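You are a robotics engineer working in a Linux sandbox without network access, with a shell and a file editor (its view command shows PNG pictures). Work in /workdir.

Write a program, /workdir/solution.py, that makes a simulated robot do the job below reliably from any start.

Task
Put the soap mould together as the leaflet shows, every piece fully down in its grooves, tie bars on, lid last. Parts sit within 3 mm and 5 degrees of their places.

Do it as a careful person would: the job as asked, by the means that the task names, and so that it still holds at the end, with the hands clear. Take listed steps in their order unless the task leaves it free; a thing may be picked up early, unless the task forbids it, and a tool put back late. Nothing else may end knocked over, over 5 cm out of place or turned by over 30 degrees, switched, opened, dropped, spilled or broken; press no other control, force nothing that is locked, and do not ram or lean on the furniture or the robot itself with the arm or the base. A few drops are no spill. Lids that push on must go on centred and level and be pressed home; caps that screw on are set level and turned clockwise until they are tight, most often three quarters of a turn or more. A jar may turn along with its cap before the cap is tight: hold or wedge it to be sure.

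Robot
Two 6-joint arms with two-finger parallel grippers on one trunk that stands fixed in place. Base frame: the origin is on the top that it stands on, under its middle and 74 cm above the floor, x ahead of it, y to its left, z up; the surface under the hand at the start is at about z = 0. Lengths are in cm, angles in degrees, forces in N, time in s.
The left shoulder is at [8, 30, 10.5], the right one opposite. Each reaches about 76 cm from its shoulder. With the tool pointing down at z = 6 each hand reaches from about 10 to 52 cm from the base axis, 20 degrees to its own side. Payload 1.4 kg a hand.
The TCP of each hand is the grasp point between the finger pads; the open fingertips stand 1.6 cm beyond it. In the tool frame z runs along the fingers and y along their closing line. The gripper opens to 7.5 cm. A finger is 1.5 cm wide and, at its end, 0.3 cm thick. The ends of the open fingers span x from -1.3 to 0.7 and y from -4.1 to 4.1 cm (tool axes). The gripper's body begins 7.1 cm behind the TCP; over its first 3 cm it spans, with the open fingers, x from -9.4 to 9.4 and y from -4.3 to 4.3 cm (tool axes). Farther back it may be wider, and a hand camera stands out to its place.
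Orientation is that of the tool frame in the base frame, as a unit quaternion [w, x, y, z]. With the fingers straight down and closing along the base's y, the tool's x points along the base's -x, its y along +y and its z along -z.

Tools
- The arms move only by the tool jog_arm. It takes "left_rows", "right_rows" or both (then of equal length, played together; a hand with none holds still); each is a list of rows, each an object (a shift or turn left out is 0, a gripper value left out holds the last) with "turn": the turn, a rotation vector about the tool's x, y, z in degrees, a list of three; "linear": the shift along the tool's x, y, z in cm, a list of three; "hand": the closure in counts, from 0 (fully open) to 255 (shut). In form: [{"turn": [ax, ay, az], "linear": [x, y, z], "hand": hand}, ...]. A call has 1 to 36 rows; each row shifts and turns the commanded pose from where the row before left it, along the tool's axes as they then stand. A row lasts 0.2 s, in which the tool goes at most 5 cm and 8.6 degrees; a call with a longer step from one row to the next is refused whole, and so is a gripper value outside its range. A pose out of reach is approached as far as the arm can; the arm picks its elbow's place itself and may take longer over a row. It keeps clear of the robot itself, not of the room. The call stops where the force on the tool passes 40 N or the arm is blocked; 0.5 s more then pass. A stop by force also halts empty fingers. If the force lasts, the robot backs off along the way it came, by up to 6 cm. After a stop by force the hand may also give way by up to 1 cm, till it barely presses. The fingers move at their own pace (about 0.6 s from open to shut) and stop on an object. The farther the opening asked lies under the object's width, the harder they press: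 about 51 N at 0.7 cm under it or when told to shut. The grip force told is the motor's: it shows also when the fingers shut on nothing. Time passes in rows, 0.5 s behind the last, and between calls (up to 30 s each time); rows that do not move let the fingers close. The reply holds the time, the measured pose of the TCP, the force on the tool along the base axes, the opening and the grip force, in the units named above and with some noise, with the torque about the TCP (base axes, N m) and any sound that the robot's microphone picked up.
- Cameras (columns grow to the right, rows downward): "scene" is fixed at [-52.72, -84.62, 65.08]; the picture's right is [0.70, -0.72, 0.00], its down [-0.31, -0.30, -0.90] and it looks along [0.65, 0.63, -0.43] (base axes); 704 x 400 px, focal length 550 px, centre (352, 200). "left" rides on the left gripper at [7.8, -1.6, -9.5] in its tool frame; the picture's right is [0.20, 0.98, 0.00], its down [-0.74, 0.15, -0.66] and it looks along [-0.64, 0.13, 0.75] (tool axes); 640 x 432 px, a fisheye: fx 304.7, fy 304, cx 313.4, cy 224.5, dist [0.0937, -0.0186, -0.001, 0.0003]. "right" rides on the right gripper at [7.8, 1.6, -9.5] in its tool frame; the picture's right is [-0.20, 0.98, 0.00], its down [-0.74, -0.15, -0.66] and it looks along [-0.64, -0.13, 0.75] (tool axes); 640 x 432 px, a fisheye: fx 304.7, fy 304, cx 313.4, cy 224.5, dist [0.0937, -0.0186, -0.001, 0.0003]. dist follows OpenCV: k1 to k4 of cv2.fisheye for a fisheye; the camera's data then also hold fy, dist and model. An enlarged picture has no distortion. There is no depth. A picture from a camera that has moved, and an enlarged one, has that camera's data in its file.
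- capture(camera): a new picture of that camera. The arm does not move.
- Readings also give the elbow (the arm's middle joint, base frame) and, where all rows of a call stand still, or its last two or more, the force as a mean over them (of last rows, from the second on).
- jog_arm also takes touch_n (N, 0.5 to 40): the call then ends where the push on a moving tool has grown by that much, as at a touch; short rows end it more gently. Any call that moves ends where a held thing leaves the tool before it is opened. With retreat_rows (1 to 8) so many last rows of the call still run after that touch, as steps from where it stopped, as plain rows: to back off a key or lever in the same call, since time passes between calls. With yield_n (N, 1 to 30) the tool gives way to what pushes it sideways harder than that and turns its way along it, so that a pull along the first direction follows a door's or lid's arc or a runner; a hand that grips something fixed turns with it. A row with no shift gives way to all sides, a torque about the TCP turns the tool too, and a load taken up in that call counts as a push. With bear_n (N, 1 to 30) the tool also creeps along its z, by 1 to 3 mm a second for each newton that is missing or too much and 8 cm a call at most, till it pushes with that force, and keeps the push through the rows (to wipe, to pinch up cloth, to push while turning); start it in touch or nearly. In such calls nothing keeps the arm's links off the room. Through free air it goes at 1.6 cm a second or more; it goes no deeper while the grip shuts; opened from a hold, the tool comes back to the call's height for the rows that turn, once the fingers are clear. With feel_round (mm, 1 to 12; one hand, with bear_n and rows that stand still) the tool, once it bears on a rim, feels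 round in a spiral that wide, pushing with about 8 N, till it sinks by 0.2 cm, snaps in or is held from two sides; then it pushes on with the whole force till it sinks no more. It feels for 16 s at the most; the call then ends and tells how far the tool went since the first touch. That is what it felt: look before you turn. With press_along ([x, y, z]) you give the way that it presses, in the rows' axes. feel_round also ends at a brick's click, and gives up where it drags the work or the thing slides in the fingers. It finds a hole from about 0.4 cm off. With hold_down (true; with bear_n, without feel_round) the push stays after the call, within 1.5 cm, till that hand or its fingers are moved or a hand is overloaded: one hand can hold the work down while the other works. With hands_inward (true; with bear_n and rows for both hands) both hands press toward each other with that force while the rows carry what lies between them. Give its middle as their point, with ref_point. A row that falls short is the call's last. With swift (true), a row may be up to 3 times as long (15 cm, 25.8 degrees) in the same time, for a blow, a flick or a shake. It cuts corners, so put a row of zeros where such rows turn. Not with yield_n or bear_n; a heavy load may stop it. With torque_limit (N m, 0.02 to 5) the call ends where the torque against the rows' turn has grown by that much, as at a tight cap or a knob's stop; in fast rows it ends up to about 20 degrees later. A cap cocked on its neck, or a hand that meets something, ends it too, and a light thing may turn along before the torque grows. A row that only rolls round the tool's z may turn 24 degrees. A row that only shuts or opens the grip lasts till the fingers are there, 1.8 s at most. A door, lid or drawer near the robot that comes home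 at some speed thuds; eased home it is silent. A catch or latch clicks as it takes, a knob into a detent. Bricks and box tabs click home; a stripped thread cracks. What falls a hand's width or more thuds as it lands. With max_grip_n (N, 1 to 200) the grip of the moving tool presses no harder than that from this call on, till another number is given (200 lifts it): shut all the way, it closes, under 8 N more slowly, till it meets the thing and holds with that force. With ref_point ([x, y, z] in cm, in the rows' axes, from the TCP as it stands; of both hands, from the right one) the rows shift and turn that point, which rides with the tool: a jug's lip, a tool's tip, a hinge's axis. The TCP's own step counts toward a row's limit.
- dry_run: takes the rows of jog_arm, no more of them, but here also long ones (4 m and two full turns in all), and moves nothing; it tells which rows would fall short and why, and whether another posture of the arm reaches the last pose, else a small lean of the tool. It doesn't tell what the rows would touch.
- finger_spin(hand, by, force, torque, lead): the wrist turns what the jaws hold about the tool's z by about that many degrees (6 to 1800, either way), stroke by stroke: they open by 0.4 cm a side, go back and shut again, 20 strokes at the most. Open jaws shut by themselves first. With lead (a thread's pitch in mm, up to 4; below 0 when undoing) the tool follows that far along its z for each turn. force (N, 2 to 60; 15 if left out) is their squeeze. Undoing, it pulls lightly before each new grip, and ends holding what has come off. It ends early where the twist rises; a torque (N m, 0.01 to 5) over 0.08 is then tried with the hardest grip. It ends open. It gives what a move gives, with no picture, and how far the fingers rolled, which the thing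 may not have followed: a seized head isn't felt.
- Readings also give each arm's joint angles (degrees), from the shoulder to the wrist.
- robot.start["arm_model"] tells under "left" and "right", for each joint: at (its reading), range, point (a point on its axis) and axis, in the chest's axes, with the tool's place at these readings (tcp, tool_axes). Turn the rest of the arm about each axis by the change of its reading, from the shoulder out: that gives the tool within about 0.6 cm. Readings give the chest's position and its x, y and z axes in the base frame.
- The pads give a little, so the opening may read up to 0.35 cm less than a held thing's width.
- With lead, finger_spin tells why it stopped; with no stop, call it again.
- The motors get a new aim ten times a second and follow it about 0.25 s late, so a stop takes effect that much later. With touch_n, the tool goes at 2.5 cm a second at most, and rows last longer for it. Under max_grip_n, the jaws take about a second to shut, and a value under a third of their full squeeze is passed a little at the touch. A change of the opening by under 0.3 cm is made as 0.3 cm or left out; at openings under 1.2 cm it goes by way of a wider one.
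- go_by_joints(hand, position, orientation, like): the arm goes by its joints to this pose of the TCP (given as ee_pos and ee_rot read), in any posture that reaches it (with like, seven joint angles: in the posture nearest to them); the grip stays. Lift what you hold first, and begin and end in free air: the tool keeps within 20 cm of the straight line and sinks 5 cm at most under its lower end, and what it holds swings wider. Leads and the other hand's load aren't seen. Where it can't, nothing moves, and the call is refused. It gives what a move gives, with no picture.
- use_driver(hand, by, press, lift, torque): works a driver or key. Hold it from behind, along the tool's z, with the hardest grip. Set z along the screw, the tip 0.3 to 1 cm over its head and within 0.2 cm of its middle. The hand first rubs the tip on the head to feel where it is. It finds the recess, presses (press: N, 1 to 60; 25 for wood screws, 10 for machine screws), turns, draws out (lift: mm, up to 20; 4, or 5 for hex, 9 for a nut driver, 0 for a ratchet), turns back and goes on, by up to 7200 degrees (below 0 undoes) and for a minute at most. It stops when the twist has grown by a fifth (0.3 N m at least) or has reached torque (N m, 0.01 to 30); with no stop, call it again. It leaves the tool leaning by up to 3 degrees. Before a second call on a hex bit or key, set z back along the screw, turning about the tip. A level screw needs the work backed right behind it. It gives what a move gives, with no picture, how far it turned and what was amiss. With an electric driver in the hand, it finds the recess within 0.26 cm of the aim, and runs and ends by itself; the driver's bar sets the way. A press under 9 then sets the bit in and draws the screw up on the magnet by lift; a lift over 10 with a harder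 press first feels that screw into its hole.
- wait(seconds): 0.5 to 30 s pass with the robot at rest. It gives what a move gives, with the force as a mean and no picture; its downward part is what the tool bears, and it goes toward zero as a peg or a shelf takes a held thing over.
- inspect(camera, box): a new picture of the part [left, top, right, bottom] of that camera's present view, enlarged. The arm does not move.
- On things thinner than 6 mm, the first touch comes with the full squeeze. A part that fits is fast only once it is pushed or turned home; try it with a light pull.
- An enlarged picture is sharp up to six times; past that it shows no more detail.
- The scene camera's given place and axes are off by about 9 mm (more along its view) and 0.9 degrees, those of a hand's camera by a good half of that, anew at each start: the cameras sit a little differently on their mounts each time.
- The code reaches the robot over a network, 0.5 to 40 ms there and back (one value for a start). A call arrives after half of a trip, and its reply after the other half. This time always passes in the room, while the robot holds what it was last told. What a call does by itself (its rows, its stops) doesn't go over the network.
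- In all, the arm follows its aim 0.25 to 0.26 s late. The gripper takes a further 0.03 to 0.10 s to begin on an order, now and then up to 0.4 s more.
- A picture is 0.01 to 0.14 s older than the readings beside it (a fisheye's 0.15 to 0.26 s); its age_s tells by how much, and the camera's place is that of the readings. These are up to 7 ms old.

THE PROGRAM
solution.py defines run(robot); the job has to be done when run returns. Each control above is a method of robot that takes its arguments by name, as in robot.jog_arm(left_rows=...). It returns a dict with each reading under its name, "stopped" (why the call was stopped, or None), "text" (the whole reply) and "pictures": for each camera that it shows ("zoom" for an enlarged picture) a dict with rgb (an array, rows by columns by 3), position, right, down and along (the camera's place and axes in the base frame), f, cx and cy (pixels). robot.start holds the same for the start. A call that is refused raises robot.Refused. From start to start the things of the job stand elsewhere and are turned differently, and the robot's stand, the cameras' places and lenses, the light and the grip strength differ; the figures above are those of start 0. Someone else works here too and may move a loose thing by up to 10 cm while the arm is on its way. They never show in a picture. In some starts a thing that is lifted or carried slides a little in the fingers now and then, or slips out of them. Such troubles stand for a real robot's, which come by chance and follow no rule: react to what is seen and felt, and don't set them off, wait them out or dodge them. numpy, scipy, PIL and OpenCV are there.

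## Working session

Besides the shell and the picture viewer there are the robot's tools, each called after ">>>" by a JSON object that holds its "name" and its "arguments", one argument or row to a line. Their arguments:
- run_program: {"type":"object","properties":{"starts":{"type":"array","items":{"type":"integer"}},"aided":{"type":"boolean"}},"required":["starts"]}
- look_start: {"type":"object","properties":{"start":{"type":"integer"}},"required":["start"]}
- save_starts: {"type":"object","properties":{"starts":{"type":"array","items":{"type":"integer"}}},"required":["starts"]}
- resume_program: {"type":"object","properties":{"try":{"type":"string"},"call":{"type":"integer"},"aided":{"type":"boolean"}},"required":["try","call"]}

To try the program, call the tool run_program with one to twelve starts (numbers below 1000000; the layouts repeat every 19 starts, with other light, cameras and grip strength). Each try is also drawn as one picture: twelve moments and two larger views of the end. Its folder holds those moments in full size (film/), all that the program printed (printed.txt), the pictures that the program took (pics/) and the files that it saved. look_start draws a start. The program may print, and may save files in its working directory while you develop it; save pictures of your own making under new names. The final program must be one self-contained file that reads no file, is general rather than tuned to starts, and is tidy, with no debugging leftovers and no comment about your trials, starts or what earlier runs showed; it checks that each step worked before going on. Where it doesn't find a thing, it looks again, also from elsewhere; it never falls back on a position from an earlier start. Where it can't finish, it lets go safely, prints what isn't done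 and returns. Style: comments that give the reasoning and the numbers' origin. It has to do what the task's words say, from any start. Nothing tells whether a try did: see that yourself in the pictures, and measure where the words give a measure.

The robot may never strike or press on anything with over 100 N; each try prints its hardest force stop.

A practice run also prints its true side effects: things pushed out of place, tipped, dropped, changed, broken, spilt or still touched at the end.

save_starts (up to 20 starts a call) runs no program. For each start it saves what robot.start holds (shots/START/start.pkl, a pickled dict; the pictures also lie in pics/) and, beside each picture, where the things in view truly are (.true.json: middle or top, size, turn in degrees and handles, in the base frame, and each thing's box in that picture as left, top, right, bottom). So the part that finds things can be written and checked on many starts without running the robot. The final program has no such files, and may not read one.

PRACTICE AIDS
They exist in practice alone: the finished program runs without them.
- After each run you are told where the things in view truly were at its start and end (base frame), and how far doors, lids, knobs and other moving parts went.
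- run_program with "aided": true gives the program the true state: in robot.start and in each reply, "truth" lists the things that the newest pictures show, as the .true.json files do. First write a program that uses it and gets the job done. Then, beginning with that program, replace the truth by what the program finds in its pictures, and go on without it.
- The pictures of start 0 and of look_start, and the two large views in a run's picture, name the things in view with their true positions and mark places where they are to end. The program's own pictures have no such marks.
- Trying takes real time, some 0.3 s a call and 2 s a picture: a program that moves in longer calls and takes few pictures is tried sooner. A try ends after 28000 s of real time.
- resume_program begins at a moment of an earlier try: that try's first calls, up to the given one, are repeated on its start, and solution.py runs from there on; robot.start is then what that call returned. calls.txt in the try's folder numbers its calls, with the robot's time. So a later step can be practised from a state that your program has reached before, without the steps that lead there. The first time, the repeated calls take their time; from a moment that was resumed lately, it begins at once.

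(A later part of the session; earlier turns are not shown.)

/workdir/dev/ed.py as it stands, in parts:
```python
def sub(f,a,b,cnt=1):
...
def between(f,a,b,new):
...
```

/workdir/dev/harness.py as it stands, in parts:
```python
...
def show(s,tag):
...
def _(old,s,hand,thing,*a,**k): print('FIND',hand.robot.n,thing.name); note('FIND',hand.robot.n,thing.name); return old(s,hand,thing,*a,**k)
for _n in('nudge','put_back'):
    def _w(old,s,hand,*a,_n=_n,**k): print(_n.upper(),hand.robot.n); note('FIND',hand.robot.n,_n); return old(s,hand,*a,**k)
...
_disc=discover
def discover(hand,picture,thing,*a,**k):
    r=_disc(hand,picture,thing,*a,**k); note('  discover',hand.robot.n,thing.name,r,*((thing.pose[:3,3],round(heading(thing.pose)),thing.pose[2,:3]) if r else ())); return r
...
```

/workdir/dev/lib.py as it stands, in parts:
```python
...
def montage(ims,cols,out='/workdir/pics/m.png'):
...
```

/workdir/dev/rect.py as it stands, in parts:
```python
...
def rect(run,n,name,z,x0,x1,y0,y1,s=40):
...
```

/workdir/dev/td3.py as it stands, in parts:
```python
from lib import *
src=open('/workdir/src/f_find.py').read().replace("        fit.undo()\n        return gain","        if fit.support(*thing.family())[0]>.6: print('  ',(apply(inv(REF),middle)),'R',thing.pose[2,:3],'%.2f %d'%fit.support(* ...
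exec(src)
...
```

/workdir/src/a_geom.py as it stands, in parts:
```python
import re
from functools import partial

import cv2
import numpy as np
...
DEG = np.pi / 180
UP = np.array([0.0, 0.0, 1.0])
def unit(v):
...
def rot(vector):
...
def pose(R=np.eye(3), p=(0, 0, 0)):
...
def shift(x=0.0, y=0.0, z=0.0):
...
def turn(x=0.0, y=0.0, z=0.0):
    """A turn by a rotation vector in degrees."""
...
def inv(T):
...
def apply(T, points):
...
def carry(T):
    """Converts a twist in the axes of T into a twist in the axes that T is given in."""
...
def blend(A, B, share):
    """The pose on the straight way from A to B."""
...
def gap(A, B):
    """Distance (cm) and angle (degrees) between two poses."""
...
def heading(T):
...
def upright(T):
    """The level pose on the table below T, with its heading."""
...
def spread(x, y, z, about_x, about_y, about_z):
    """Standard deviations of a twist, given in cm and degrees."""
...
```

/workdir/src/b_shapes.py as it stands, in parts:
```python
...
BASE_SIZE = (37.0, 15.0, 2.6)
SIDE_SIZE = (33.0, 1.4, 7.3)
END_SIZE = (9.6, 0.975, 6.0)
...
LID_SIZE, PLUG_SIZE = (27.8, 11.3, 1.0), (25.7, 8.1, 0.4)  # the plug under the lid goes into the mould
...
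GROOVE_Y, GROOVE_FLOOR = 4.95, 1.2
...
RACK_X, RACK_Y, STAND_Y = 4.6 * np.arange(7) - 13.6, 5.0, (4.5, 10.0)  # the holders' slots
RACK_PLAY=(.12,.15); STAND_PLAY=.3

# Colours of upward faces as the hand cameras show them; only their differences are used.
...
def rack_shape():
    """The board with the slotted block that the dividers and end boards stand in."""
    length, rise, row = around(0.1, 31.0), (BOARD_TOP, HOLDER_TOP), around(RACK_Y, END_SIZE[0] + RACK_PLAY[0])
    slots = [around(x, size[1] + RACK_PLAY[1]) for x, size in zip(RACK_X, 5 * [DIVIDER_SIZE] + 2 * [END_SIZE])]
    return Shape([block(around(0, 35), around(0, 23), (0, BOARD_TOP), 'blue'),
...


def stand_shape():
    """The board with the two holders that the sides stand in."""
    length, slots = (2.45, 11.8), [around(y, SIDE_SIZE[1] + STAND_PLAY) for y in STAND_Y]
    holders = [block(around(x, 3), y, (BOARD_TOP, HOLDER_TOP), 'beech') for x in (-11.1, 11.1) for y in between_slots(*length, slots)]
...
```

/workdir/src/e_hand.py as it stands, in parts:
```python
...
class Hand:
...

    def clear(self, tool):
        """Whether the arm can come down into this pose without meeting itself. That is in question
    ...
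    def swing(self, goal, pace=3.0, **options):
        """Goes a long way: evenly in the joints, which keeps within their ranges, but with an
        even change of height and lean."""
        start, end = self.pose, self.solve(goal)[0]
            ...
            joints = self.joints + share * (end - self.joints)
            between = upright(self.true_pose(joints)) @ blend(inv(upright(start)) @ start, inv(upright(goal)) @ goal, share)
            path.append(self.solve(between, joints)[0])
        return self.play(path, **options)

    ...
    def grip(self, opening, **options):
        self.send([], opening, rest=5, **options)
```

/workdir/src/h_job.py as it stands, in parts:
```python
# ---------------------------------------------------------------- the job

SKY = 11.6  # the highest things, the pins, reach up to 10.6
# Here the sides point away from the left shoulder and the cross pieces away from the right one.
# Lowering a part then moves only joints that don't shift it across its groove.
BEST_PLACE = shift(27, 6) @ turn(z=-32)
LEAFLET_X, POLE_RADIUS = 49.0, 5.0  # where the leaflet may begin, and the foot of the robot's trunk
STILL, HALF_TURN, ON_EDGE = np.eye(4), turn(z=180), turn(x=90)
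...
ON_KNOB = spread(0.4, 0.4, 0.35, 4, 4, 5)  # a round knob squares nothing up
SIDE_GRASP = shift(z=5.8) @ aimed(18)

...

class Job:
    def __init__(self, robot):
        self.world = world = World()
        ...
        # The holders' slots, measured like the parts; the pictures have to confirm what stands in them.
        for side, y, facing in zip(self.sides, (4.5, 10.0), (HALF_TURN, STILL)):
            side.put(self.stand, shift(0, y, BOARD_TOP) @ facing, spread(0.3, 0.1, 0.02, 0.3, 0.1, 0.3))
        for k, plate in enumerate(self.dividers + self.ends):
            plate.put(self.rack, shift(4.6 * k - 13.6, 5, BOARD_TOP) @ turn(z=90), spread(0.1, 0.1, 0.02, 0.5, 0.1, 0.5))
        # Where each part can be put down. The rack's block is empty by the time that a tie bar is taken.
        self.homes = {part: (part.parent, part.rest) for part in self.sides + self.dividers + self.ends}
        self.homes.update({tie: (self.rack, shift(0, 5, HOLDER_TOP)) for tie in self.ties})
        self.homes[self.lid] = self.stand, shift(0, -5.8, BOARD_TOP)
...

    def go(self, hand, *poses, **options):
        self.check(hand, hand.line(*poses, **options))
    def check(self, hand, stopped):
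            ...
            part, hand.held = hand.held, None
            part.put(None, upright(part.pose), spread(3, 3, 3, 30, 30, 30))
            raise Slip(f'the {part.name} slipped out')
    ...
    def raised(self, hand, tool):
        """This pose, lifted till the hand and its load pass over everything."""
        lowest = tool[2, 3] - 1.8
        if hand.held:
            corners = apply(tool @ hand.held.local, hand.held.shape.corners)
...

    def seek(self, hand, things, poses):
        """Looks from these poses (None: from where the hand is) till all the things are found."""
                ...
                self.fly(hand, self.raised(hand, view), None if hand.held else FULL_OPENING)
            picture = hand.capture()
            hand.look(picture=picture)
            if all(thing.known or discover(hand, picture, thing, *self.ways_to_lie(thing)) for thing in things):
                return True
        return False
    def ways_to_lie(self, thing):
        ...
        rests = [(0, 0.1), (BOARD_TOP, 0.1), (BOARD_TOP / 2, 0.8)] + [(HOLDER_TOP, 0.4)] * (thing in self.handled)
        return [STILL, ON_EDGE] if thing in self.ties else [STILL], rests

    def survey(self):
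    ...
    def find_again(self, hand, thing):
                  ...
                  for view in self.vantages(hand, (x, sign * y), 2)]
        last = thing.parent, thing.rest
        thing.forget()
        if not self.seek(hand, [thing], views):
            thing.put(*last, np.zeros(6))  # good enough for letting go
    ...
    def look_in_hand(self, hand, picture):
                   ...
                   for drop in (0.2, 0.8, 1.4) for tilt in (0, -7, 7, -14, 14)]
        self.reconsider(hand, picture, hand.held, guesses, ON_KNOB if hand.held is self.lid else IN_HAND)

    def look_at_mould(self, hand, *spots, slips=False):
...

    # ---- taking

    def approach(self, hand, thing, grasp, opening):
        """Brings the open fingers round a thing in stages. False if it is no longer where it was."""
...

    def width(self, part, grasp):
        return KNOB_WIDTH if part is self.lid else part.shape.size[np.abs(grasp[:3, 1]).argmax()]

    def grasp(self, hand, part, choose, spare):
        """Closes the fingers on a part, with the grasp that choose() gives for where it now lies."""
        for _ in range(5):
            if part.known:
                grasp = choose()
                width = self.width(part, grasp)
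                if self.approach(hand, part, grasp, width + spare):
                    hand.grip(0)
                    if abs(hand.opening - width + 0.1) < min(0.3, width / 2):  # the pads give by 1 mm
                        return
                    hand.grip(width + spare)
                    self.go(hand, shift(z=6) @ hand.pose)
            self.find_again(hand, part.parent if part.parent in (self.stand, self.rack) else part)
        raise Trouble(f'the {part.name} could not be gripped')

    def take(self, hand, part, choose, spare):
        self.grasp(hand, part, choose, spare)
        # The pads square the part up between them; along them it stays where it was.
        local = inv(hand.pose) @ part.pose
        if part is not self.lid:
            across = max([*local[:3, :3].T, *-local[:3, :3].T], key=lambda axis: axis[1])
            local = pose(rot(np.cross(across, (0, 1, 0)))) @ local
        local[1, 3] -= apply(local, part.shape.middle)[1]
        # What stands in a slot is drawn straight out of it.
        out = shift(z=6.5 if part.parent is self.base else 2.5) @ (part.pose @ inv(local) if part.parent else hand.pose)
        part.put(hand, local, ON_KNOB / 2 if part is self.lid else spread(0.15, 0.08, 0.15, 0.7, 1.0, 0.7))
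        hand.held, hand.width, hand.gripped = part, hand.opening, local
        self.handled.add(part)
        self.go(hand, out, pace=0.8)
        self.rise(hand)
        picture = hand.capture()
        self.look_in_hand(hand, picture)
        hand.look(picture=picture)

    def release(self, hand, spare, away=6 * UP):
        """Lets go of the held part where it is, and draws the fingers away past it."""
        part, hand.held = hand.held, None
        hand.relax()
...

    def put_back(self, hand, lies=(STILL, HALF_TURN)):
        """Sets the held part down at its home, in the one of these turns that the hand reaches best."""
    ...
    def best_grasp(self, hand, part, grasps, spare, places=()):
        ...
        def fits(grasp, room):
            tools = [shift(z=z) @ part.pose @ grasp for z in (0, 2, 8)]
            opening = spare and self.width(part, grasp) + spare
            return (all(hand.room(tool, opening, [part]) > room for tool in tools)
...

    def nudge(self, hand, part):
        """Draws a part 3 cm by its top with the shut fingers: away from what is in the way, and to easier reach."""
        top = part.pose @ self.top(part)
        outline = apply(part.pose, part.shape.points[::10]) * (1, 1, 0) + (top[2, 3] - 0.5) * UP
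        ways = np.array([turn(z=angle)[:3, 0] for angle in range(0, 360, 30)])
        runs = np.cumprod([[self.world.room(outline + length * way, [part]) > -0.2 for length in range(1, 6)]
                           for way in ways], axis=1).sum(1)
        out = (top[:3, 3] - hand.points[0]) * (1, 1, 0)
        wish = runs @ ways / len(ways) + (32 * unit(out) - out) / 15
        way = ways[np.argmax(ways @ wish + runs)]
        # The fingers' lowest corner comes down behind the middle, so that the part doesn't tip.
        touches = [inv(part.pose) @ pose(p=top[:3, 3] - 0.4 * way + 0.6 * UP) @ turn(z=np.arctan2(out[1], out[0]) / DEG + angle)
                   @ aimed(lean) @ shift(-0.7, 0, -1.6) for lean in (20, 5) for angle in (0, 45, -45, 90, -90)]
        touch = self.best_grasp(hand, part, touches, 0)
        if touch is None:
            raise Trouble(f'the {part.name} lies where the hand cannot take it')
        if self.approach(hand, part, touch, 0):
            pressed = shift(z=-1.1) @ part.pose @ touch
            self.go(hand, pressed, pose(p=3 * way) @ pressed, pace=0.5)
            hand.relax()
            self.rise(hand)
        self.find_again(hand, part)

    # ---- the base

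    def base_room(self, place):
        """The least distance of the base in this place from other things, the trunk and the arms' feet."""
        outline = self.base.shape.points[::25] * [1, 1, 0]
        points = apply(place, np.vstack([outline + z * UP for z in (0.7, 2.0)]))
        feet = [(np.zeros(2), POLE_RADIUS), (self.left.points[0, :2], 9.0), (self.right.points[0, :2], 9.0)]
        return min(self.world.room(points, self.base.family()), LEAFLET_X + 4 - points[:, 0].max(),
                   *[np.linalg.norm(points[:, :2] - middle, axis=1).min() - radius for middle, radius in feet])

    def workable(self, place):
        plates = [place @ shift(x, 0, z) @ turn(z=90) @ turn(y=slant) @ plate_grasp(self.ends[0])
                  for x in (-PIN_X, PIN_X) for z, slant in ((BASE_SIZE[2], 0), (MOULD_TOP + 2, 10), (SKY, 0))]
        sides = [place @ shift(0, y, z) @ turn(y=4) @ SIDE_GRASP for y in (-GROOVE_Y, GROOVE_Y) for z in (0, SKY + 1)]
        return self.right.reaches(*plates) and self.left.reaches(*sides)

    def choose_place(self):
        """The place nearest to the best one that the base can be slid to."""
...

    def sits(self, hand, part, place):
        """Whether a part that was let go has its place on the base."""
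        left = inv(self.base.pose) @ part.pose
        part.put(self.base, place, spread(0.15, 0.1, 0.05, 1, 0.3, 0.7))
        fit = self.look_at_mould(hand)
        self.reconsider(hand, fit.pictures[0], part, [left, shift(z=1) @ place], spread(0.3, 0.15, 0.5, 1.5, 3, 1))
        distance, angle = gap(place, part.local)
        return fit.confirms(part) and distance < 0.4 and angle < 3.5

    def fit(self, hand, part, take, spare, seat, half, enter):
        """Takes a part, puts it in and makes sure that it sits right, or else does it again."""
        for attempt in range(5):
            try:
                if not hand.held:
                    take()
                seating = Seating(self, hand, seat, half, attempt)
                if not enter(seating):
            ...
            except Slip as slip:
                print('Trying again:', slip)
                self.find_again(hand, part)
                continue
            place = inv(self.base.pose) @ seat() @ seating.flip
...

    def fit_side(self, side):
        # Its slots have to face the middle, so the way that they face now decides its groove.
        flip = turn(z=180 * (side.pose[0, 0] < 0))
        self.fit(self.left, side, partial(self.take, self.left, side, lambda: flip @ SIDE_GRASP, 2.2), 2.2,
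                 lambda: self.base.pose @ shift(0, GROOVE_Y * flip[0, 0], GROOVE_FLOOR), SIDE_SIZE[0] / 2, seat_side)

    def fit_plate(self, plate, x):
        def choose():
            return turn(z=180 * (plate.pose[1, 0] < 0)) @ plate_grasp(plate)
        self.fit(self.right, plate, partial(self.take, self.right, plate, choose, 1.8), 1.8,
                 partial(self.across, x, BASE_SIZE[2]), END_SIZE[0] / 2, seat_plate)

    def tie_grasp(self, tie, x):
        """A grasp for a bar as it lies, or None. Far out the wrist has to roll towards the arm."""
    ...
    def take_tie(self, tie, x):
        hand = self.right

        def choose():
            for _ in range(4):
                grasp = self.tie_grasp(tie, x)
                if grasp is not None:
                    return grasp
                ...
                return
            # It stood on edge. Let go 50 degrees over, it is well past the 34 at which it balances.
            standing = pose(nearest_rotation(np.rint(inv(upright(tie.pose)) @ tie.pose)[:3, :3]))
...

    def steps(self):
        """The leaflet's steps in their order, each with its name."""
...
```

View /workdir/pics/m.png

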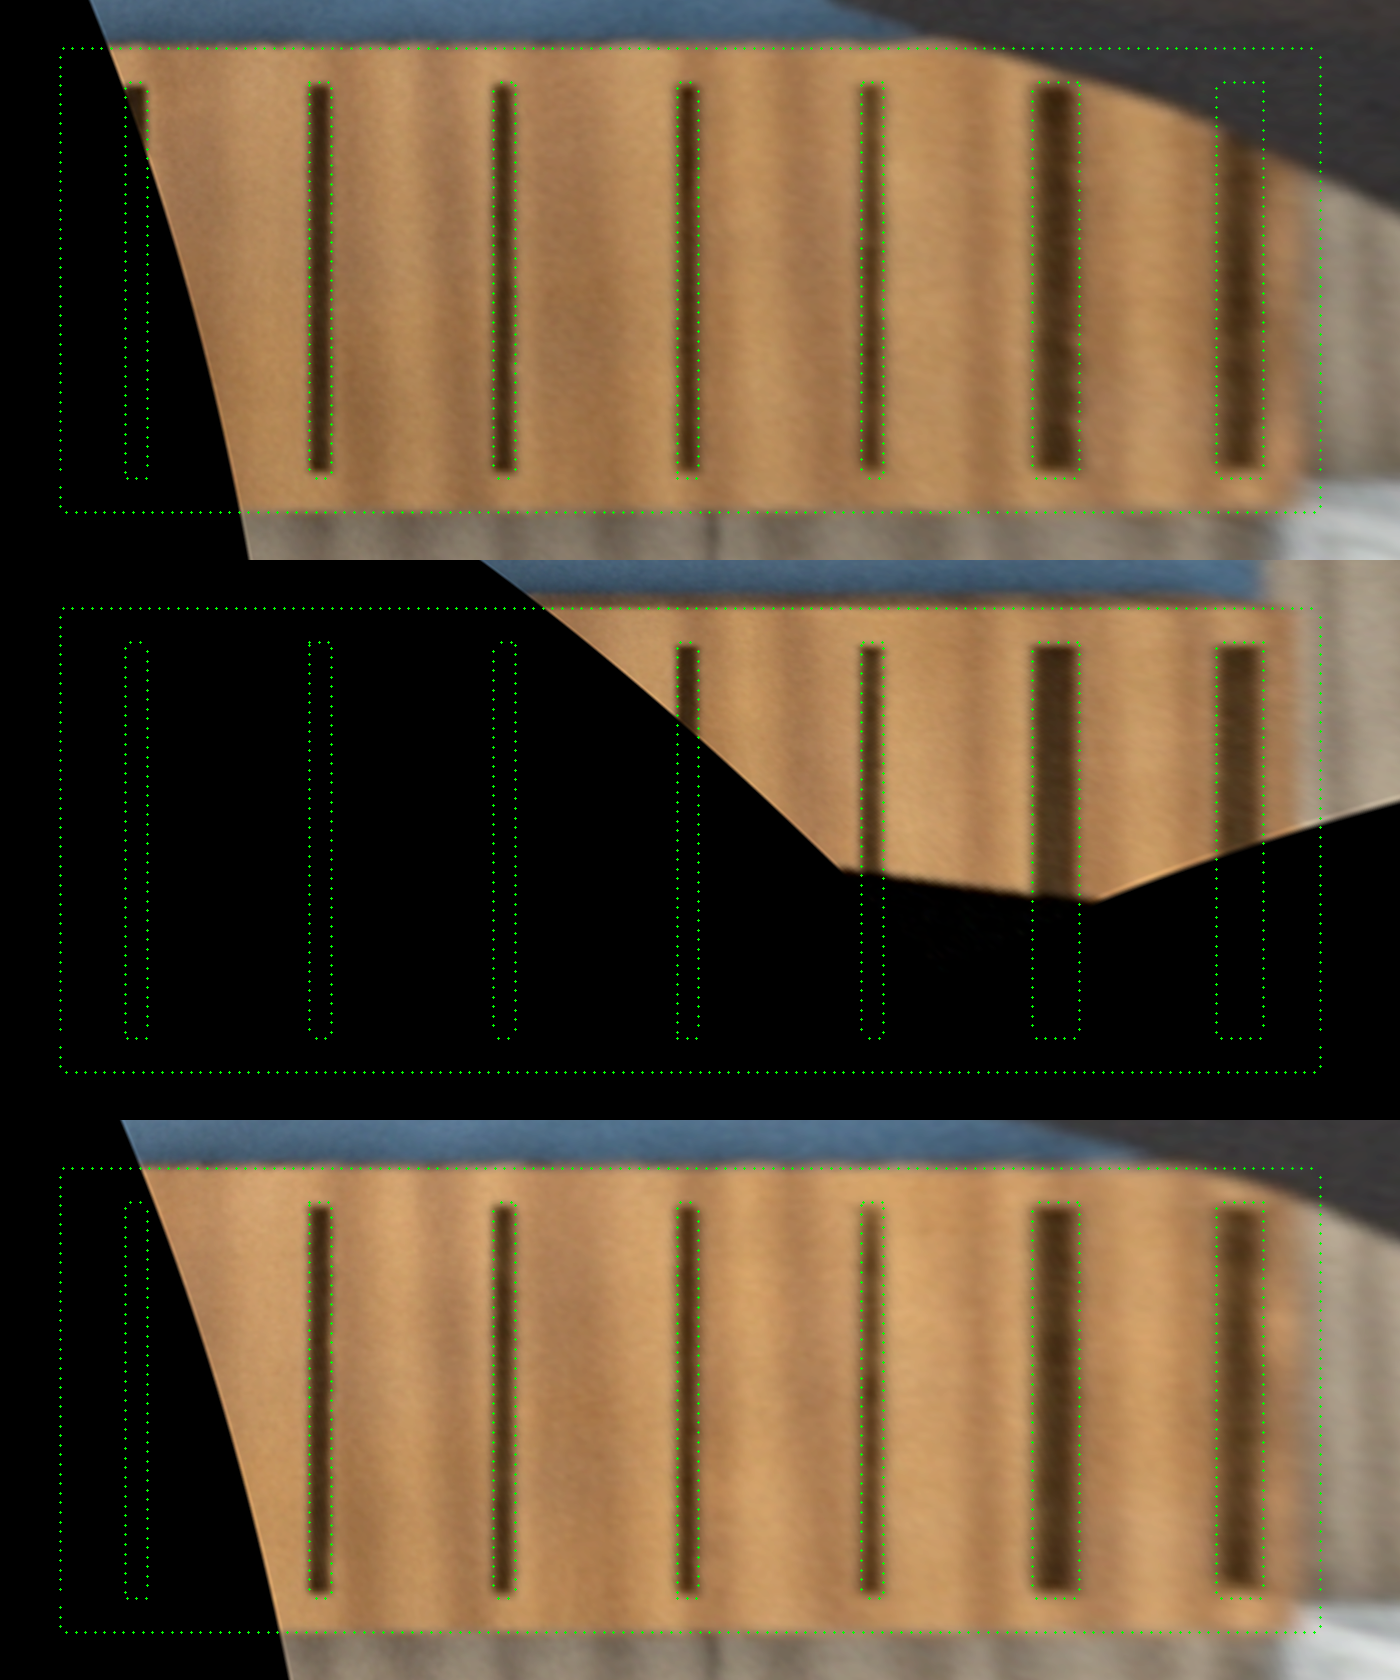

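```bash
cd /workdir/dev; rm -f ../pics/m.png; python3 - <<'E'
from rect import *
ims=[rect('023_start4',57,'rack',3.0,-18,-8,-2,13,26),rect('023_start3',59,'rack',3.0,-18,-8,-2,13,26),rect('022_start3',465,'stand',3.0,-15,-7,1,14,30),rect('022_start3',465,'stand',3.0,7,15,1,14,30),rect('022_start3',44,'stand',3.0,7,15,1,14,30),rect('022_start2',532,'stand',3.0,7,15,1,14,30)]
montage(ims,6)
E
```

```text
(no output)
```

View /workdir/pics/m.png

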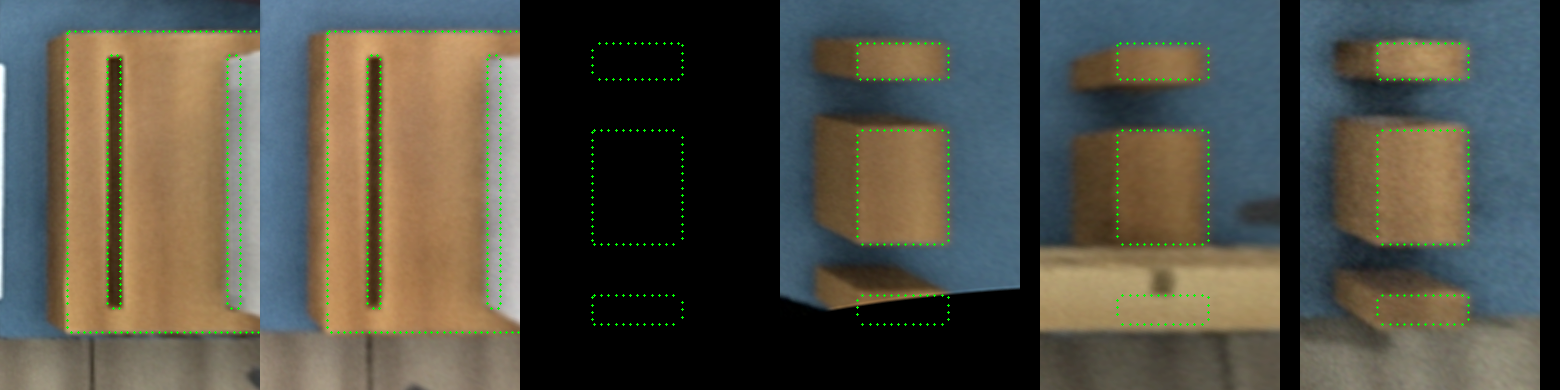

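```bash
cd /workdir; grep -h "sits" runs/022*/note.txt | tr -s ' ' | sed 's/ 0\./ ./g; s/-0\./-./g' | cut -c1-120 | grep -v True; grep -h "sits" runs/022*/note.txt | grep True | tr -d '[]' | awk '{for(i=4;i<=9;i++){v=$i<0?-$i:$i; if(v>m[i])m[i]=v}; n++} END{print n,m[4],m[5],m[6],m[7],m[8],m[9]}'; python3 dev/notes.py 022_start2 44 56 '.'; python3 dev/notes.py 022_start10 140 162 'look \(|move|trial|sits|grip|look [0-9]'
```

```text
 sits 458 False [ .02 .08 .49 -.29 4.82 -1.32] ERR [-.09 .16 .45] tilt 0/5
 sits 153 False [-.34 .02 .43 -.75 -1.49 .06] ERR [-.11 -.28 .38] tilt 0/2
 sits 188 False [-.28 -.01 .42 -.85 -1.52 .07] ERR [-.11 -.19 .37] tilt 0/2
54 0.26 0.12 0.11 1.42 0.32 0.89
look 46 left .90 418 inn [-.01 .04 -.04 .08 .14 -.02] chi 1.6
look 50 left .83 597 inn [.2 .3 .05 .96 .01 .36] chi 4.7 ['base']
FIND 50 base
look 51 left .81 602 inn [.01 -.13 -.12 .1 -.18 .23] chi 6.9
discover 51 base True [29.3 4.42 .] -24 [. -. 1.]
look 55 left .88 840 inn [-.06 .04 -.06 .28 -.04 .22] chi 3.4
hop 56 [1 1 1 1 1 1] [.04 -1.43 9.67 -8.52 .19 .06] miss [.01 -.28 .36 -.25 -.12 -.42]
hop 57 [1 0 0 0 0 0] [-.13 . . . . .] miss [.13 . -. .14 .17 .06]
look 142 right .91 728 inn [-.03 -.01 .03 . .01 .03] chi 2.4
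142 look (-.00 -.01) far [.04 -.06 4.73] near [.2 -.08 6.47] roll -.5 F [.3 -.7 -.9] tilt [.2 .4] ERR [-.09 .18 -.1] tilt 11/10 B(27.4, 4.8, 144.0)
look 144 right .93 718 inn [-.03 -. -. .03 -.06 .04] chi 3.0
144 look (.04 .01) far [.09 -.01 4.72] near [.25 -.04 6.44] roll -.4 F [.2 -3.2 -1.] tilt [.5 .] ERR [. .24 -.11] tilt 11/10 B(27.4, 4.8, 144.0)
145 move far [.2 -.02 3.41] near [.36 -.04 5.14] roll -.6 F [1.2 1.6 1.3] tilt [.5 .]
look 146 right .95 709 inn [-.01 -.02 -.05 .02 -.05 .] chi 2.9
146 look (-.02 -.04) far [-.04 -.01 3.3] near [.12 -.04 5.04] roll -.6 F [1.2 1.6 1.3] tilt [.5 -2.4] ERR [-.07 .22 -.03] tilt 11/10 B(27.4, 4.8, 144.0)
trial True depth .96
147 move far [.12 -.07 3.36] near [.12 -.07 3.55] roll -.0 F [1. 2.7 .1] tilt [.5 -2.4]
148 move far [.03 -.03 1.46] near [.03 -.04 1.56] roll -.0 F [-.4 1.3 .1] tilt [.5 -2.4]
149 move far [.12 -.01 .2] near [.12 -.03 .17] roll .2 F [.5 -.6 .5] tilt [.5 -2.4]
grip 151 (2.71,) 2.72 .1
look 153 right .94 683 inn [.02 -.08 -.15 -.01 .11 -.04] chi 4.0
sits 153 False [-.34 .02 .43 -.75 -1.49 .06] ERR [-.11 -.28 .38] tilt 0/2
look 157 right .94 626 inn [-.1 -.05 -.06 -.03 .07 .15] chi 2.6
look 159 right .89 707 inn [.02 -.05 -.03 .09 .04 .16] chi 3.8
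look 161 right .80 547 inn [-.04 -.15 -.06 .06 .12 .07] chi 2.3
grip 162 (0,) .91 54.0
```

```bash
cd /workdir; cat > dev/e.py <<'E'
import sys; sys.path.insert(0,'/workdir/dev')
from ed import *
import os
F='/workdir/src/b_shapes.py'
sub(F,"RACK_PLAY=(.12,.15); STAND_PLAY=.3\n","HOLDER_PLAY = 0.15\n")
sub(F,"RACK_PLAY[0]","HOLDER_PLAY"); sub(F,"RACK_PLAY[1]","HOLDER_PLAY"); sub(F,"STAND_PLAY","HOLDER_PLAY")
sub(F,"(2.45, 11.8)","(2.45, 11.9)")
F='/workdir/src/f_find.py'
between(F,"def discover(",None,'''def toppled(thing, foot, sign):
    """The pose in which a thin part comes to rest when it falls over from this foot, or None if it can't stand there."""
    points, rest = thing.shape.points[::5], None
    for angle in range(0, 91, 3):
        leaning = foot @ shift(z=thing.shape.size[1] / 2 * np.sin(angle * DEG)) @ turn(x=sign * angle)
        if thing.world.room(apply(leaning, points), [thing]) < -0.1:
            break
        rest = leaning
    return rest


def discover(hand, picture, thing, lies, rests, guesses=()):
    """Seeks a thing in a picture: near some guessed poses, and by its colour in each of the ways that
    it may lie (turns of its own axes) and rest (a height, and how much that is in doubt, as it is
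    for a thing that slants over an edge)."""
    world = hand.world
    thing.forget()
    plan = Plan(world, picture, hand.camera.pose, thing.paint)

    def attempt(guess, doubt):
        thing.put(None, guess, np.abs(carry(pose((inv(guess) @ upright(guess))[:3, :3]))) @ doubt)
        return Fit(world, hand.camera, [picture], thing.family()).search(pixels=10).refine()

    def explained():
        fit = Fit(world, hand.camera, [picture], world.known()).refine((1.8,))
        fit.undo()
        share, count = fit.support()
        return count * (share - 0.55)

    def merit(fit, rests_already):
        """What the thing adds to the edges that are explained: edges taken from its neighbours don't count.
        An end of it has to show. And as one picture hardly tells a higher thing from a nearer one,
        it has to rest on something."""
        (found, lengthwise), gain = fit.hits(thing.family()), 0
        if found.sum() > 0.65 * len(found) and (found & ~lengthwise).sum() >= 4:
            likely = 1 if rests_already else ramp(unrest(thing), 1.0, 0.25)
            gain = likely and likely * (explained() - without - 0.1 * fit.step @ fit.step)
        fit.undo()
        return gain

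    without, doubt = explained(), spread(0.7, 0.4, 0.15, 3, 1, 3)
    finds = [(merit(attempt(guess, doubt), True), guess, doubt) for guess in guesses]
    for lie in lies:
        low, high = np.sort(apply(lie, thing.shape.body), 0)
        for height, play in rests:
            lying, doubt = shift(*-(low + high)[:2] / 2, height - low[2]) @ lie, spread(1.0, 1.0, play, 5 * play, 5 * play, 3)
            for place in plan.rectangles((high - low)[:2], height + 0.75 * (high - low)[2]):
                # A slanting pose has more freedom to fit, so it has to fit better.
                finds.append((merit(attempt(place @ lying, doubt), False) * (1 - play / 2.5), place @ lying, doubt))
    best = max(finds, key=lambda find: find[0], default=[0])
    thing.forget()
    if best[0] > 0.5 * thing.shape.size.sum():
        attempt(*best[1:]).accept()
    return thing.known
''')
F='/workdir/src/e_hand.py'
sub(F,'''        """Goes a long way: evenly in the joints, which keeps within their ranges, but with an
        even change of height and lean."""''','''        """Goes a long way: evenly in the joints, which keeps within their ranges, and between
        poses that point down with an even change of height and lean."""''')
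sub(F,'''            between = upright(self.true_pose(joints)) @ blend(inv(upright(start)) @ start, inv(upright(goal)) @ goal, share)
            path.append(self.solve(between, joints)[0])
''','''            if max(start[2, 2], goal[2, 2]) < -0.6:
                over = blend(inv(upright(start)) @ start, inv(upright(goal)) @ goal, share)
                joints = self.solve(upright(self.true_pose(joints)) @ over, joints)[0]
            path.append(joints)
''')
sub(F,"self.send([], opening, rest=5, **options)","self.send([], opening, rest=6, **options)")
sub(F,'''    def clear(self, tool):''','''    def strain(self, goal):
        """How near the joints' limits a pose takes the arm: 0 in the middle of their ranges, over 1 at a limit."""
        joints, miss = self.solve(goal)
        return 100 * miss + np.power(2 * (joints - self.limits.mean(0)) / np.ptp(self.limits, axis=0), 4).sum()

    def clear(self, tool):''')

s=open('/workdir/src/h_job.py').read(); os.remove('/workdir/src/h_job.py')
def part(a,b): return s[s.index(a):s.index(b) if b else None]
scene='''# ---------------------------------------------------------------- the table and what is on it

SKY = 11.6  # the highest things, the pins, reach up to 10.6
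LEAFLET_X = 49.0  # where the leaflet may begin
STILL, HALF_TURN, ON_EDGE = np.eye(4), turn(z=180), turn(x=90)
IN_HAND = spread(0.5, 0.05, 0.35, 0.4, 4, 0.4)  # the pads hold a part's faces, but it may slide along them
ON_EDGES = IN_HAND[[0, 2, 1, 3, 5, 4]]  # the same where they hold its top and bottom
ON_KNOB = spread(0.4, 0.4, 0.35, 4, 4, 5)  # a round knob squares nothing up


def by_edges(part):
    """Whether a held part has its top and bottom between the pads."""
    return abs(part.local[1, 2]) > 0.7


class Scene:
    """The things, and how the hands move over them and look at them."""

'''+part("    def __init__(self, robot):","    # ---- taking").rstrip()+'\n\n\n'
open('/workdir/src/h_scene.py','w').write(scene)
F='/workdir/src/h_scene.py'
sub(F,"zip(self.sides, (4.5, 10.0), ","zip(self.sides, STAND_Y, ")
sub(F,'''        for k, plate in enumerate(self.dividers + self.ends):
            plate.put(self.rack, shift(4.6 * k - 13.6, 5, BOARD_TOP)''','''        for plate, x in zip(self.dividers + self.ends, RACK_X):
            plate.put(self.rack, shift(x, RACK_Y, BOARD_TOP)''')
sub(F,"        # Where each part can be put down.","        self.thin = self.sides + self.dividers + self.ends\n        # Where each part can be put down.")
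sub(F,"for part in self.sides + self.dividers + self.ends}","for part in self.thin}")
sub(F,"shift(0, 5, HOLDER_TOP)","shift(0, RACK_Y, HOLDER_TOP)")
sub(F,"part.put(None, upright(part.pose), spread(3, 3, 3, 30, 30, 30))","part.put(None, upright(part.pose), np.zeros(6))")
sub(F,"        lowest = tool[2, 3] - 1.8\n","        lowest = min(tool[2, 3] - 1.8, apply(tool, BODY)[:, 2].min())\n")
sub(F,"def seek(self, hand, things, poses):","def seek(self, hand, things, poses, guesses=()):")
sub(F,"*self.ways_to_lie(thing)) for","*self.ways_to_lie(thing), guesses) for")
sub(F,'''        return [STILL, ON_EDGE] if thing in self.ties else [STILL], rests
''','''        if thing in self.sides:  # its outline doesn't tell which way it faces; only its falls do
            return [], []
        return [STILL] if thing is self.lid else [STILL, ON_EDGE], rests

    def falls(self, part):
        """The poses that a thin part may have come to from its last one: in its slot wholly, by a corner
        or not at all, or fallen over from a foot up to 5 cm aside. It may have struck its neighbours."""
        for other in self.thin:
            if other.parent in (self.stand, self.rack):
                other.loosen(spread(0.03, 0.05, 0, 3, 0, 0.3))
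        board, home = self.homes[part]
        depth = HOLDER_TOP - BOARD_TOP
        tilt = depth / part.shape.size[0] / DEG
        poses = [part.pose] + [board.pose @ home @ shift(z=z) @ turn(y=angle)
                               for z, angle in ((0, 0), (depth, 0), (depth / 2, tilt), (depth / 2, -tilt))]
        for y in np.arange(-5, 5.1, 0.7):
            for sign in (-1, 1):
                ends = [toppled(part, upright(part.pose) @ shift(0, y, z), sign) for z in (0, BOARD_TOP, HOLDER_TOP)]
                poses += [end for end in ends if end is not None and end[2, 2] < 0.99][:1]
        return poses
''')
sub(F,'''        last = thing.parent, thing.rest
        thing.forget()
        if not self.seek(hand, [thing], views):''','''        last, guesses = (thing.parent, thing.rest), self.falls(thing) if thing in self.thin else []
        thing.forget()
        if not self.seek(hand, [thing], views, guesses):''')
sub(F,"        self.reconsider(hand, picture, hand.held, guesses, ON_KNOB if hand.held is self.lid else IN_HAND)\n",
"        self.reconsider(hand, picture, hand.held, guesses, self.play_in_hand(hand.held))\n\n    def play_in_hand(self, part):\n        return ON_KNOB if part is self.lid else ON_EDGES if by_edges(part) else IN_HAND\n")

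open('/workdir/src/i_take.py','w').write('''# ---------------------------------------------------------------- taking and letting go

MEETING = np.array([33.0, 0.0, 25.0])  # 40 cm from both arms' feet, and half a gripper's width over the pins
TIP = 1.6  # from the tool's centre to the fingers' ends


class Handling(Scene):
    """Gets parts into the fingers, however they lie. A grasp is the tool's pose in a part's axes."""

'''+part("    def approach(","    def width(")+'''    def width(self, part, grasp):
        return KNOB_WIDTH if part is self.lid else part.shape.size[np.abs(grasp[:3, 1]).argmax()]

    def close(self, hand, width, force=200):
        """Shuts the fingers, and tells whether they hold something this wide; the pads give by 1 mm."""
        hand.grip(0, max_grip_n=force)
        return abs(hand.opening - width + 0.1) < min(0.3, width / 2)

    def withdraw(self, hand, spare, away=6 * UP):
        """Opens the fingers by so much, and draws them away."""
        hand.held = None
        hand.relax()
        hand.grip(min(hand.opening + spare, FULL_OPENING))
        self.go(hand, pose(p=away) @ hand.pose)

    def pinch(self, hand, part, grasp, spare):
        """Tries to close the fingers on a part. Without a grasp, it is moved to where there may be one."""
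        if grasp is None:
            return self.nudge(hand, part)
        width = self.width(part, grasp)
        return self.approach(hand, part, grasp, width + spare) and self.close(hand, width)

    def hold(self, hand, part):
        """Takes note that the fingers have a part. The pads square it up; along them it stays where it was."""
        local = inv(hand.pose) @ part.pose
        if part is not self.lid:
            across = max([*local[:3, :3].T, *-local[:3, :3].T], key=lambda axis: axis[1])
            local = pose(rot(np.cross(across, (0, 1, 0)))) @ local
        local[1, 3] -= apply(local, part.shape.middle)[1]
        if part in self.dividers + self.ends and local[2, 2] > 0:  # a plate has no top or bottom
            local = local @ shift(z=part.shape.size[2]) @ turn(x=180)
        sure = part.parent in (self.stand, self.rack, self.base) or part in self.ties
        part.put(hand, local, np.zeros(6))
        part.loosen(spread(0.15, 0.08, 0.15, 0.7, 1.0, 0.7) if sure else self.play_in_hand(part) / 2)
        hand.held, hand.width, hand.gripped = part, hand.opening, local
        self.handled.add(part)

    def take(self, hand, part, seize):
        """Lifts a part, once seize() has closed the fingers on it. Till then it is sought again and again."""
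        for attempt in range(8):
            if part.known and seize():
                break
            if hand.squeeze > 5:
                self.withdraw(hand, 1.5)
            self.find_again(hand, part.parent if part.parent in (self.stand, self.rack) and not attempt else part)
        else:
            raise Trouble(f'the {part.name} could not be gripped')
        # What stands in a slot is drawn straight out of it.
        stood, holder = part.pose, part.parent
        self.hold(hand, part)
        self.go(hand, shift(z=6.5 if holder is self.base else 2.5) @ (stood @ inv(part.local) if holder else hand.pose), pace=0.8)
        self.rise(hand)
        self.inspect(hand)

    def inspect(self, hand):
        picture = hand.capture()
        self.look_in_hand(hand, picture)
        hand.look(picture=picture)

    def release(self, hand, spare, away=6 * UP):
        """Lets go of the held part where it is."""
        hand.held.put(None, hand.held.pose, spread(0.3, 0.3, 0.3, 2, 2, 2))
        self.withdraw(hand, spare, away)

'''+part("    def put_back(","    def nudge(").replace('''        picture = hand.capture()
        self.look_in_hand(hand, picture)
        hand.look(picture=picture)
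''','''        self.inspect(hand)
''')+'''    def nudge(self, hand, part):
        """Draws a part 3 cm by its top with the shut fingers: away from what is in the way, and to easier reach."""
        top = part.pose @ self.top(part)
        outline = apply(part.pose, part.shape.points[::10]) + 0.3 * UP
        ways = np.array([turn(z=heading(top) + angle)[:3, 0] for angle in range(0, 360, 30)])
        runs = np.cumprod([[self.world.room(outline + length * way, [part]) > -0.2 for length in np.arange(0.5, 5.1, 0.5)]
                           for way in ways], axis=1).sum(1) / 2
        out = (top[:3, 3] - hand.points[0]) * (1, 1, 0)
        wish = runs @ ways / len(ways) + (32 * unit(out) - out) / 15
        way = ways[np.argmax(ways @ wish + runs)]
        # The fingers' lowest corner comes down behind the middle, so that the part doesn't tip.
        touches = [inv(part.pose) @ pose(p=top[:3, 3] - 0.4 * way + 0.6 * UP) @ turn(z=np.arctan2(out[1], out[0]) / DEG + angle)
                   @ aimed(lean) @ shift(-0.7, 0, -TIP) for lean in (20, 5, 35) for angle in (0, 45, -45, 90, -90)]
        touch = self.best_grasp(hand, part, touches, 0)
        if touch is None:
            raise Trouble(f'the {part.name} lies where the hand cannot take it')
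        if self.approach(hand, part, touch, 0):
            pressed = shift(z=-1.1) @ part.pose @ touch
            self.go(hand, pressed, pose(p=3 * way) @ pressed, pace=0.5)
            hand.relax()
            self.rise(hand)
            part.put(None, pose(p=2.5 * way) @ part.pose, np.zeros(6))

    # ---- thin parts that have fallen over

    def take_thin(self, hand, part, grasp, spare):
        """Gets a side or a plate into the hand with this grasp, or with its twin from the other end."""
        def standing():
            return min((grasp, HALF_TURN @ grasp), key=lambda grasp: hand.strain(upright(part.pose) @ grasp))

        def seize():
            lean = np.arcsin(abs(part.pose[2, 1])) / DEG
            if lean < 12:
                return self.pinch(hand, part, standing(), spare)
            return self.erect(hand, part, standing()) if lean < 52 else self.pinch_edges(hand, part)
        self.take(hand, part, seize)
        if by_edges(part):
            self.turn_in_hand(hand, part, grasp)

    def erect(self, hand, part, grasp):
        """One finger goes down behind the top of a leaning part, and draws it upright over its foot."""
        thick, height = part.shape.size[1:]
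        foot, under = shift(z=part.pose[2, 3]) @ upright(part.pose), -np.sign(part.pose[2, 1])
        edge = apply(inv(foot) @ part.pose, (0, under * thick / 2, height))
        hook = shift(0, edge[1] - under * 0.9, edge[2] + 0.5 - apply(grasp, (0.7, 0, TIP))[2]) @ grasp
        hook = inv(part.pose) @ foot @ hook
        if not self.approach(hand, part, hook, thick + 2.2):
            return False
        foot, behind = shift(z=part.pose[2, 3]) @ upright(part.pose), shift(z=-1.4) @ part.pose @ hook
        over = foot @ shift(z=-0.5) @ grasp  # half a centimetre deeper, as the part may drop into its slot
        self.go(hand, behind, blend(behind, shift(z=behind[2, 3] - over[2, 3]) @ over, 0.7), pace=0.4)
        self.go(hand, over, pace=0.3, opening=thick + 0.8)
        part.put(None, foot, np.zeros(6))
        return self.close(hand, thick)

    def pinch_edges(self, hand, part):
        """Takes a lying part by its long edges, with the fingers' very ends on what it lies on."""
        top = self.top(part)
        grasps = [top @ flip @ shift(along, 0, 0.4 - part.shape.size[1]) @ aimed(lean) @ shift(z=-TIP)
                  for lean in (0, 10, -10, 20, -20) for along in (-2.5, -3.9, 0, 2.5, 3.9) for flip in (STILL, HALF_TURN)]
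        grasp, width = self.best_grasp(hand, part, grasps, 1.4), part.shape.size[2]
        if grasp is None:
            return self.nudge(hand, part)
        if not self.approach(hand, part, grasp, min(width + 1.4, FULL_OPENING)):
            return False
        self.go(hand, part.pose @ pose(p=-0.9 * top[:3, 2]) @ grasp, pace=0.3)
        return self.close(hand, width, 15 if part in self.dividers else 200)  # a divider is not to buckle

    def turn_in_hand(self, hand, part, grasp):
        """The other hand holds a part by one end, while this one changes from its edges to its faces."""
        helper = self.other(hand)
        end = min((STILL, HALF_TURN), key=lambda end: (inv(part.local @ end) @ shift(z=-9))[0, 3])
        by_end = end @ shift(*part.shape.middle) @ shift(part.shape.size[0] / 2 - 0.8) @ HALF_TURN @ aimed(90)
        self.pass_over(hand, helper, [by_end, by_end @ HALF_TURN])
        # The fingers keep 15 mm from the helper's; a plate may be taken either way up.
        end = turn(z=180 * (inv(part.local)[0, 3] < 0))
        ways_up = [STILL, shift(z=part.shape.size[2]) @ turn(x=180)][:1 if part in self.sides else 2]
        self.pass_over(helper, hand, [way @ end @ shift(-0.7) @ grasp for way in ways_up])

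    def pass_over(self, giver, taker, grasps):
        """Passes the held part to the other hand, in the turn and with the grasp that strain both arms least."""
        part, given = giver.held, inv(giver.held.local)
        options = []
        for grasp, yaw, roll, pitch in product(grasps, range(0, 360, 30), range(0, 360, 30), (-25, 0, 25)):
            turned = turn(z=yaw) @ turn(y=pitch) @ turn(x=roll)
            place = pose(p=MEETING - apply(turned, (given + grasp)[:3, 3] / 2)) @ turned
            corners, tools = apply(place, part.shape.corners), [(giver, place @ given), (taker, place @ grasp)]
            if (corners[:, 0].max() < LEAFLET_X and corners[:, 2].min() > SKY + 2
                    and all(tool[:3, 2] @ unit(MEETING - hand.points[0] - 30 * UP) > 0.3 for hand, tool in tools)):
                tools.append((taker, place @ grasp @ shift(z=-9)))
                options.append((sum(hand.strain(tool) for hand, tool in tools), place, grasp))
        _, place, grasp = min(options, key=lambda option: option[0])
        self.fly(giver, place @ given)
        self.inspect(giver)
        self.fly(taker, part.pose @ grasp @ shift(z=-9), 4.5)
        for back in (4, 0):
            taker.trim()
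            taker.look()
            self.go(taker, part.pose @ grasp @ shift(z=-back), pace=1)
        if not self.close(taker, part.shape.size[1]):
            self.withdraw(taker, 3, -9 * taker.pose[:3, 2])
            raise Trouble(f'the {part.name} could not be passed from hand to hand')
        self.hold(taker, part)
        self.withdraw(giver, 3, -8 * giver.pose[:3, 2])
        self.park(giver)
        self.inspect(taker)


''')
sub('/workdir/src/i_take.py',"opening = spare and self.width(part, grasp) + spare","opening = spare and min(self.width(part, grasp) + spare, FULL_OPENING)")
sub('/workdir/src/a_geom.py',"from functools import partial\n","from functools import partial\nfrom itertools import product\n")
sub('/workdir/src/h_scene.py',"    def go(self","    def other(self, hand):\n        return self.right if hand is self.left else self.left\n\n    def go(self")

open('/workdir/src/j_job.py','w').write('''# ---------------------------------------------------------------- the job

'''+part("# Here the sides point","LEAFLET_X, POLE")+'''POLE_RADIUS = 5.0  # the foot of the robot's trunk
'''+part("SIDE_GRASP =","class Job:")+'class Job(Handling):\n'+part("    # ---- the base",None))
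F='/workdir/src/j_job.py'
between(F,"    def sits(","    def fit(",'''    def sits(self, hand, part, place):
        """Whether a part that was let go has its place on the base. One picture may mistake a height
        for a distance, so where it says no, the hand looks from two more places."""
        left, here = inv(self.base.pose) @ part.pose, hand.pose
        for aside in (0, 5, -5):
            if aside:
                self.fly(hand, self.raised(hand, here @ shift(y=aside)))
            part.put(self.base, place, spread(0.15, 0.1, 0.05, 1, 0.3, 0.7))
            fit = self.look_at_mould(hand)
            self.reconsider(hand, fit.pictures[0], part, [left, shift(z=1) @ place], spread(0.3, 0.15, 0.5, 1.5, 3, 1))
            distance, angle = gap(place, part.local)
            if fit.confirms(part) and distance < 0.4 and angle < 3.5:
                return True
        return False

''')
sub(F,"                print('Trying again:', slip)\n","                print('Trying again:', slip)\n                self.park(self.other(hand))\n")
between(F,"    def fit_side(","    def tie_grasp(",'''    def fit_side(self, side):
        # Its slots have to face the middle, so the way that they face now decides its groove.
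        y = GROOVE_Y * np.sign(side.pose[0, 0])
        self.fit(self.left, side, partial(self.take_thin, self.left, side, SIDE_GRASP, 2.2), 2.2,
                 lambda: self.base.pose @ shift(0, y, GROOVE_FLOOR), SIDE_SIZE[0] / 2, seat_side)

    def fit_plate(self, plate, x):
        self.fit(self.right, plate, partial(self.take_thin, self.right, plate, plate_grasp(plate), 1.8), 1.8,
                 partial(self.across, x, BASE_SIZE[2]), END_SIZE[0] / 2, seat_plate)

''')
between(F,"        hand = self.right\n\n        def choose():","            # It stood on edge",'''        hand = self.right
        for _ in range(3):
            self.take(hand, tie, lambda: self.pinch(hand, tie, self.tie_grasp(tie, x), 1.6))
            if not by_edges(tie):
                return
''')
between(F,"        def choose():\n            grasp = self.best_grasp(self.left","    def steps(",'''        def seize():
            grasp = self.best_grasp(self.left, self.lid, grasps, 3.0, [seat(), seat() @ HALF_TURN])
            if grasp is None:
                raise Trouble('the lid lies where the hand cannot take it')
            return self.pinch(self.left, self.lid, grasp, 3.0)
        self.fit(self.left, self.lid, partial(self.take, self.left, self.lid, seize), 3.0, seat, LID_SIZE[0] / 2, seat_lid)

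''')
E
python3 dev/e.py; sed -i "s/for _n in('nudge','put_back'):/for _n in('nudge','put_back','erect','pinch_edges','pass_over'):/" dev/harness.py; sed -n 1,12p src/j_job.py; dev/mk.sh; cat dev/td.py
```

```text
# ---------------------------------------------------------------- the job

# Here the sides point away from the left shoulder and the cross pieces away from the right one.
# Lowering a part then moves only joints that don't shift it across its groove.
BEST_PLACE = shift(27, 6) @ turn(z=-32)
POLE_RADIUS = 5.0  # the foot of the robot's trunk
SIDE_GRASP = shift(z=5.8) @ aimed(18)


def plate_grasp(plate):
    """Leaning well, so that the camera sees both lower corners and the wrist reaches over the mould."""
    return shift(z=plate.shape.body[1, 2] - 1.6) @ aimed(33)
2058 solution.py
from lib import *
run=sys.argv[1]; R,job,S,at=opened(run); what=sys.argv[2]
for n in map(int,sys.argv[3:]):
    n=min(S,key=lambda k:abs(k-n)); h,pic=at(n)
    T=job.ties if what=='tie' else [getattr(job,what)]
    for t in T: t.forget()
    h.look(picture=pic); tr=[o for o in R.L[n][2]['truth'] if what in o['name'] or what=='rack' and 'dividers b' in o['name'] or what=='stand' and 'sides b' in o['name']]
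    for t in T:
        t0=time.time(); ok=discover(h,pic,t,*job.ways_to_lie(t))
        if ok:
            c=apply(t.pose,t.shape.bounds.mean(0)); o=min(tr,key=lambda o:np.linalg.norm(o['centre']-c))
            print(run,n,'found',c,'err',c-o['centre']-(job.rack.pose[:3,3]+1.5*UP-[x for x in R.start['truth'] if 'dividers b' in x['name']][0]['centre'] if what=='tie' else 0),'tilt %.0f/%d'%(np.degrees(np.arccos(min(1,t.pose[2,2]))),o['tilt']),'%.0fs'%(time.time()-t0))
        else: print(run,n,'none',len(tr)); break
```

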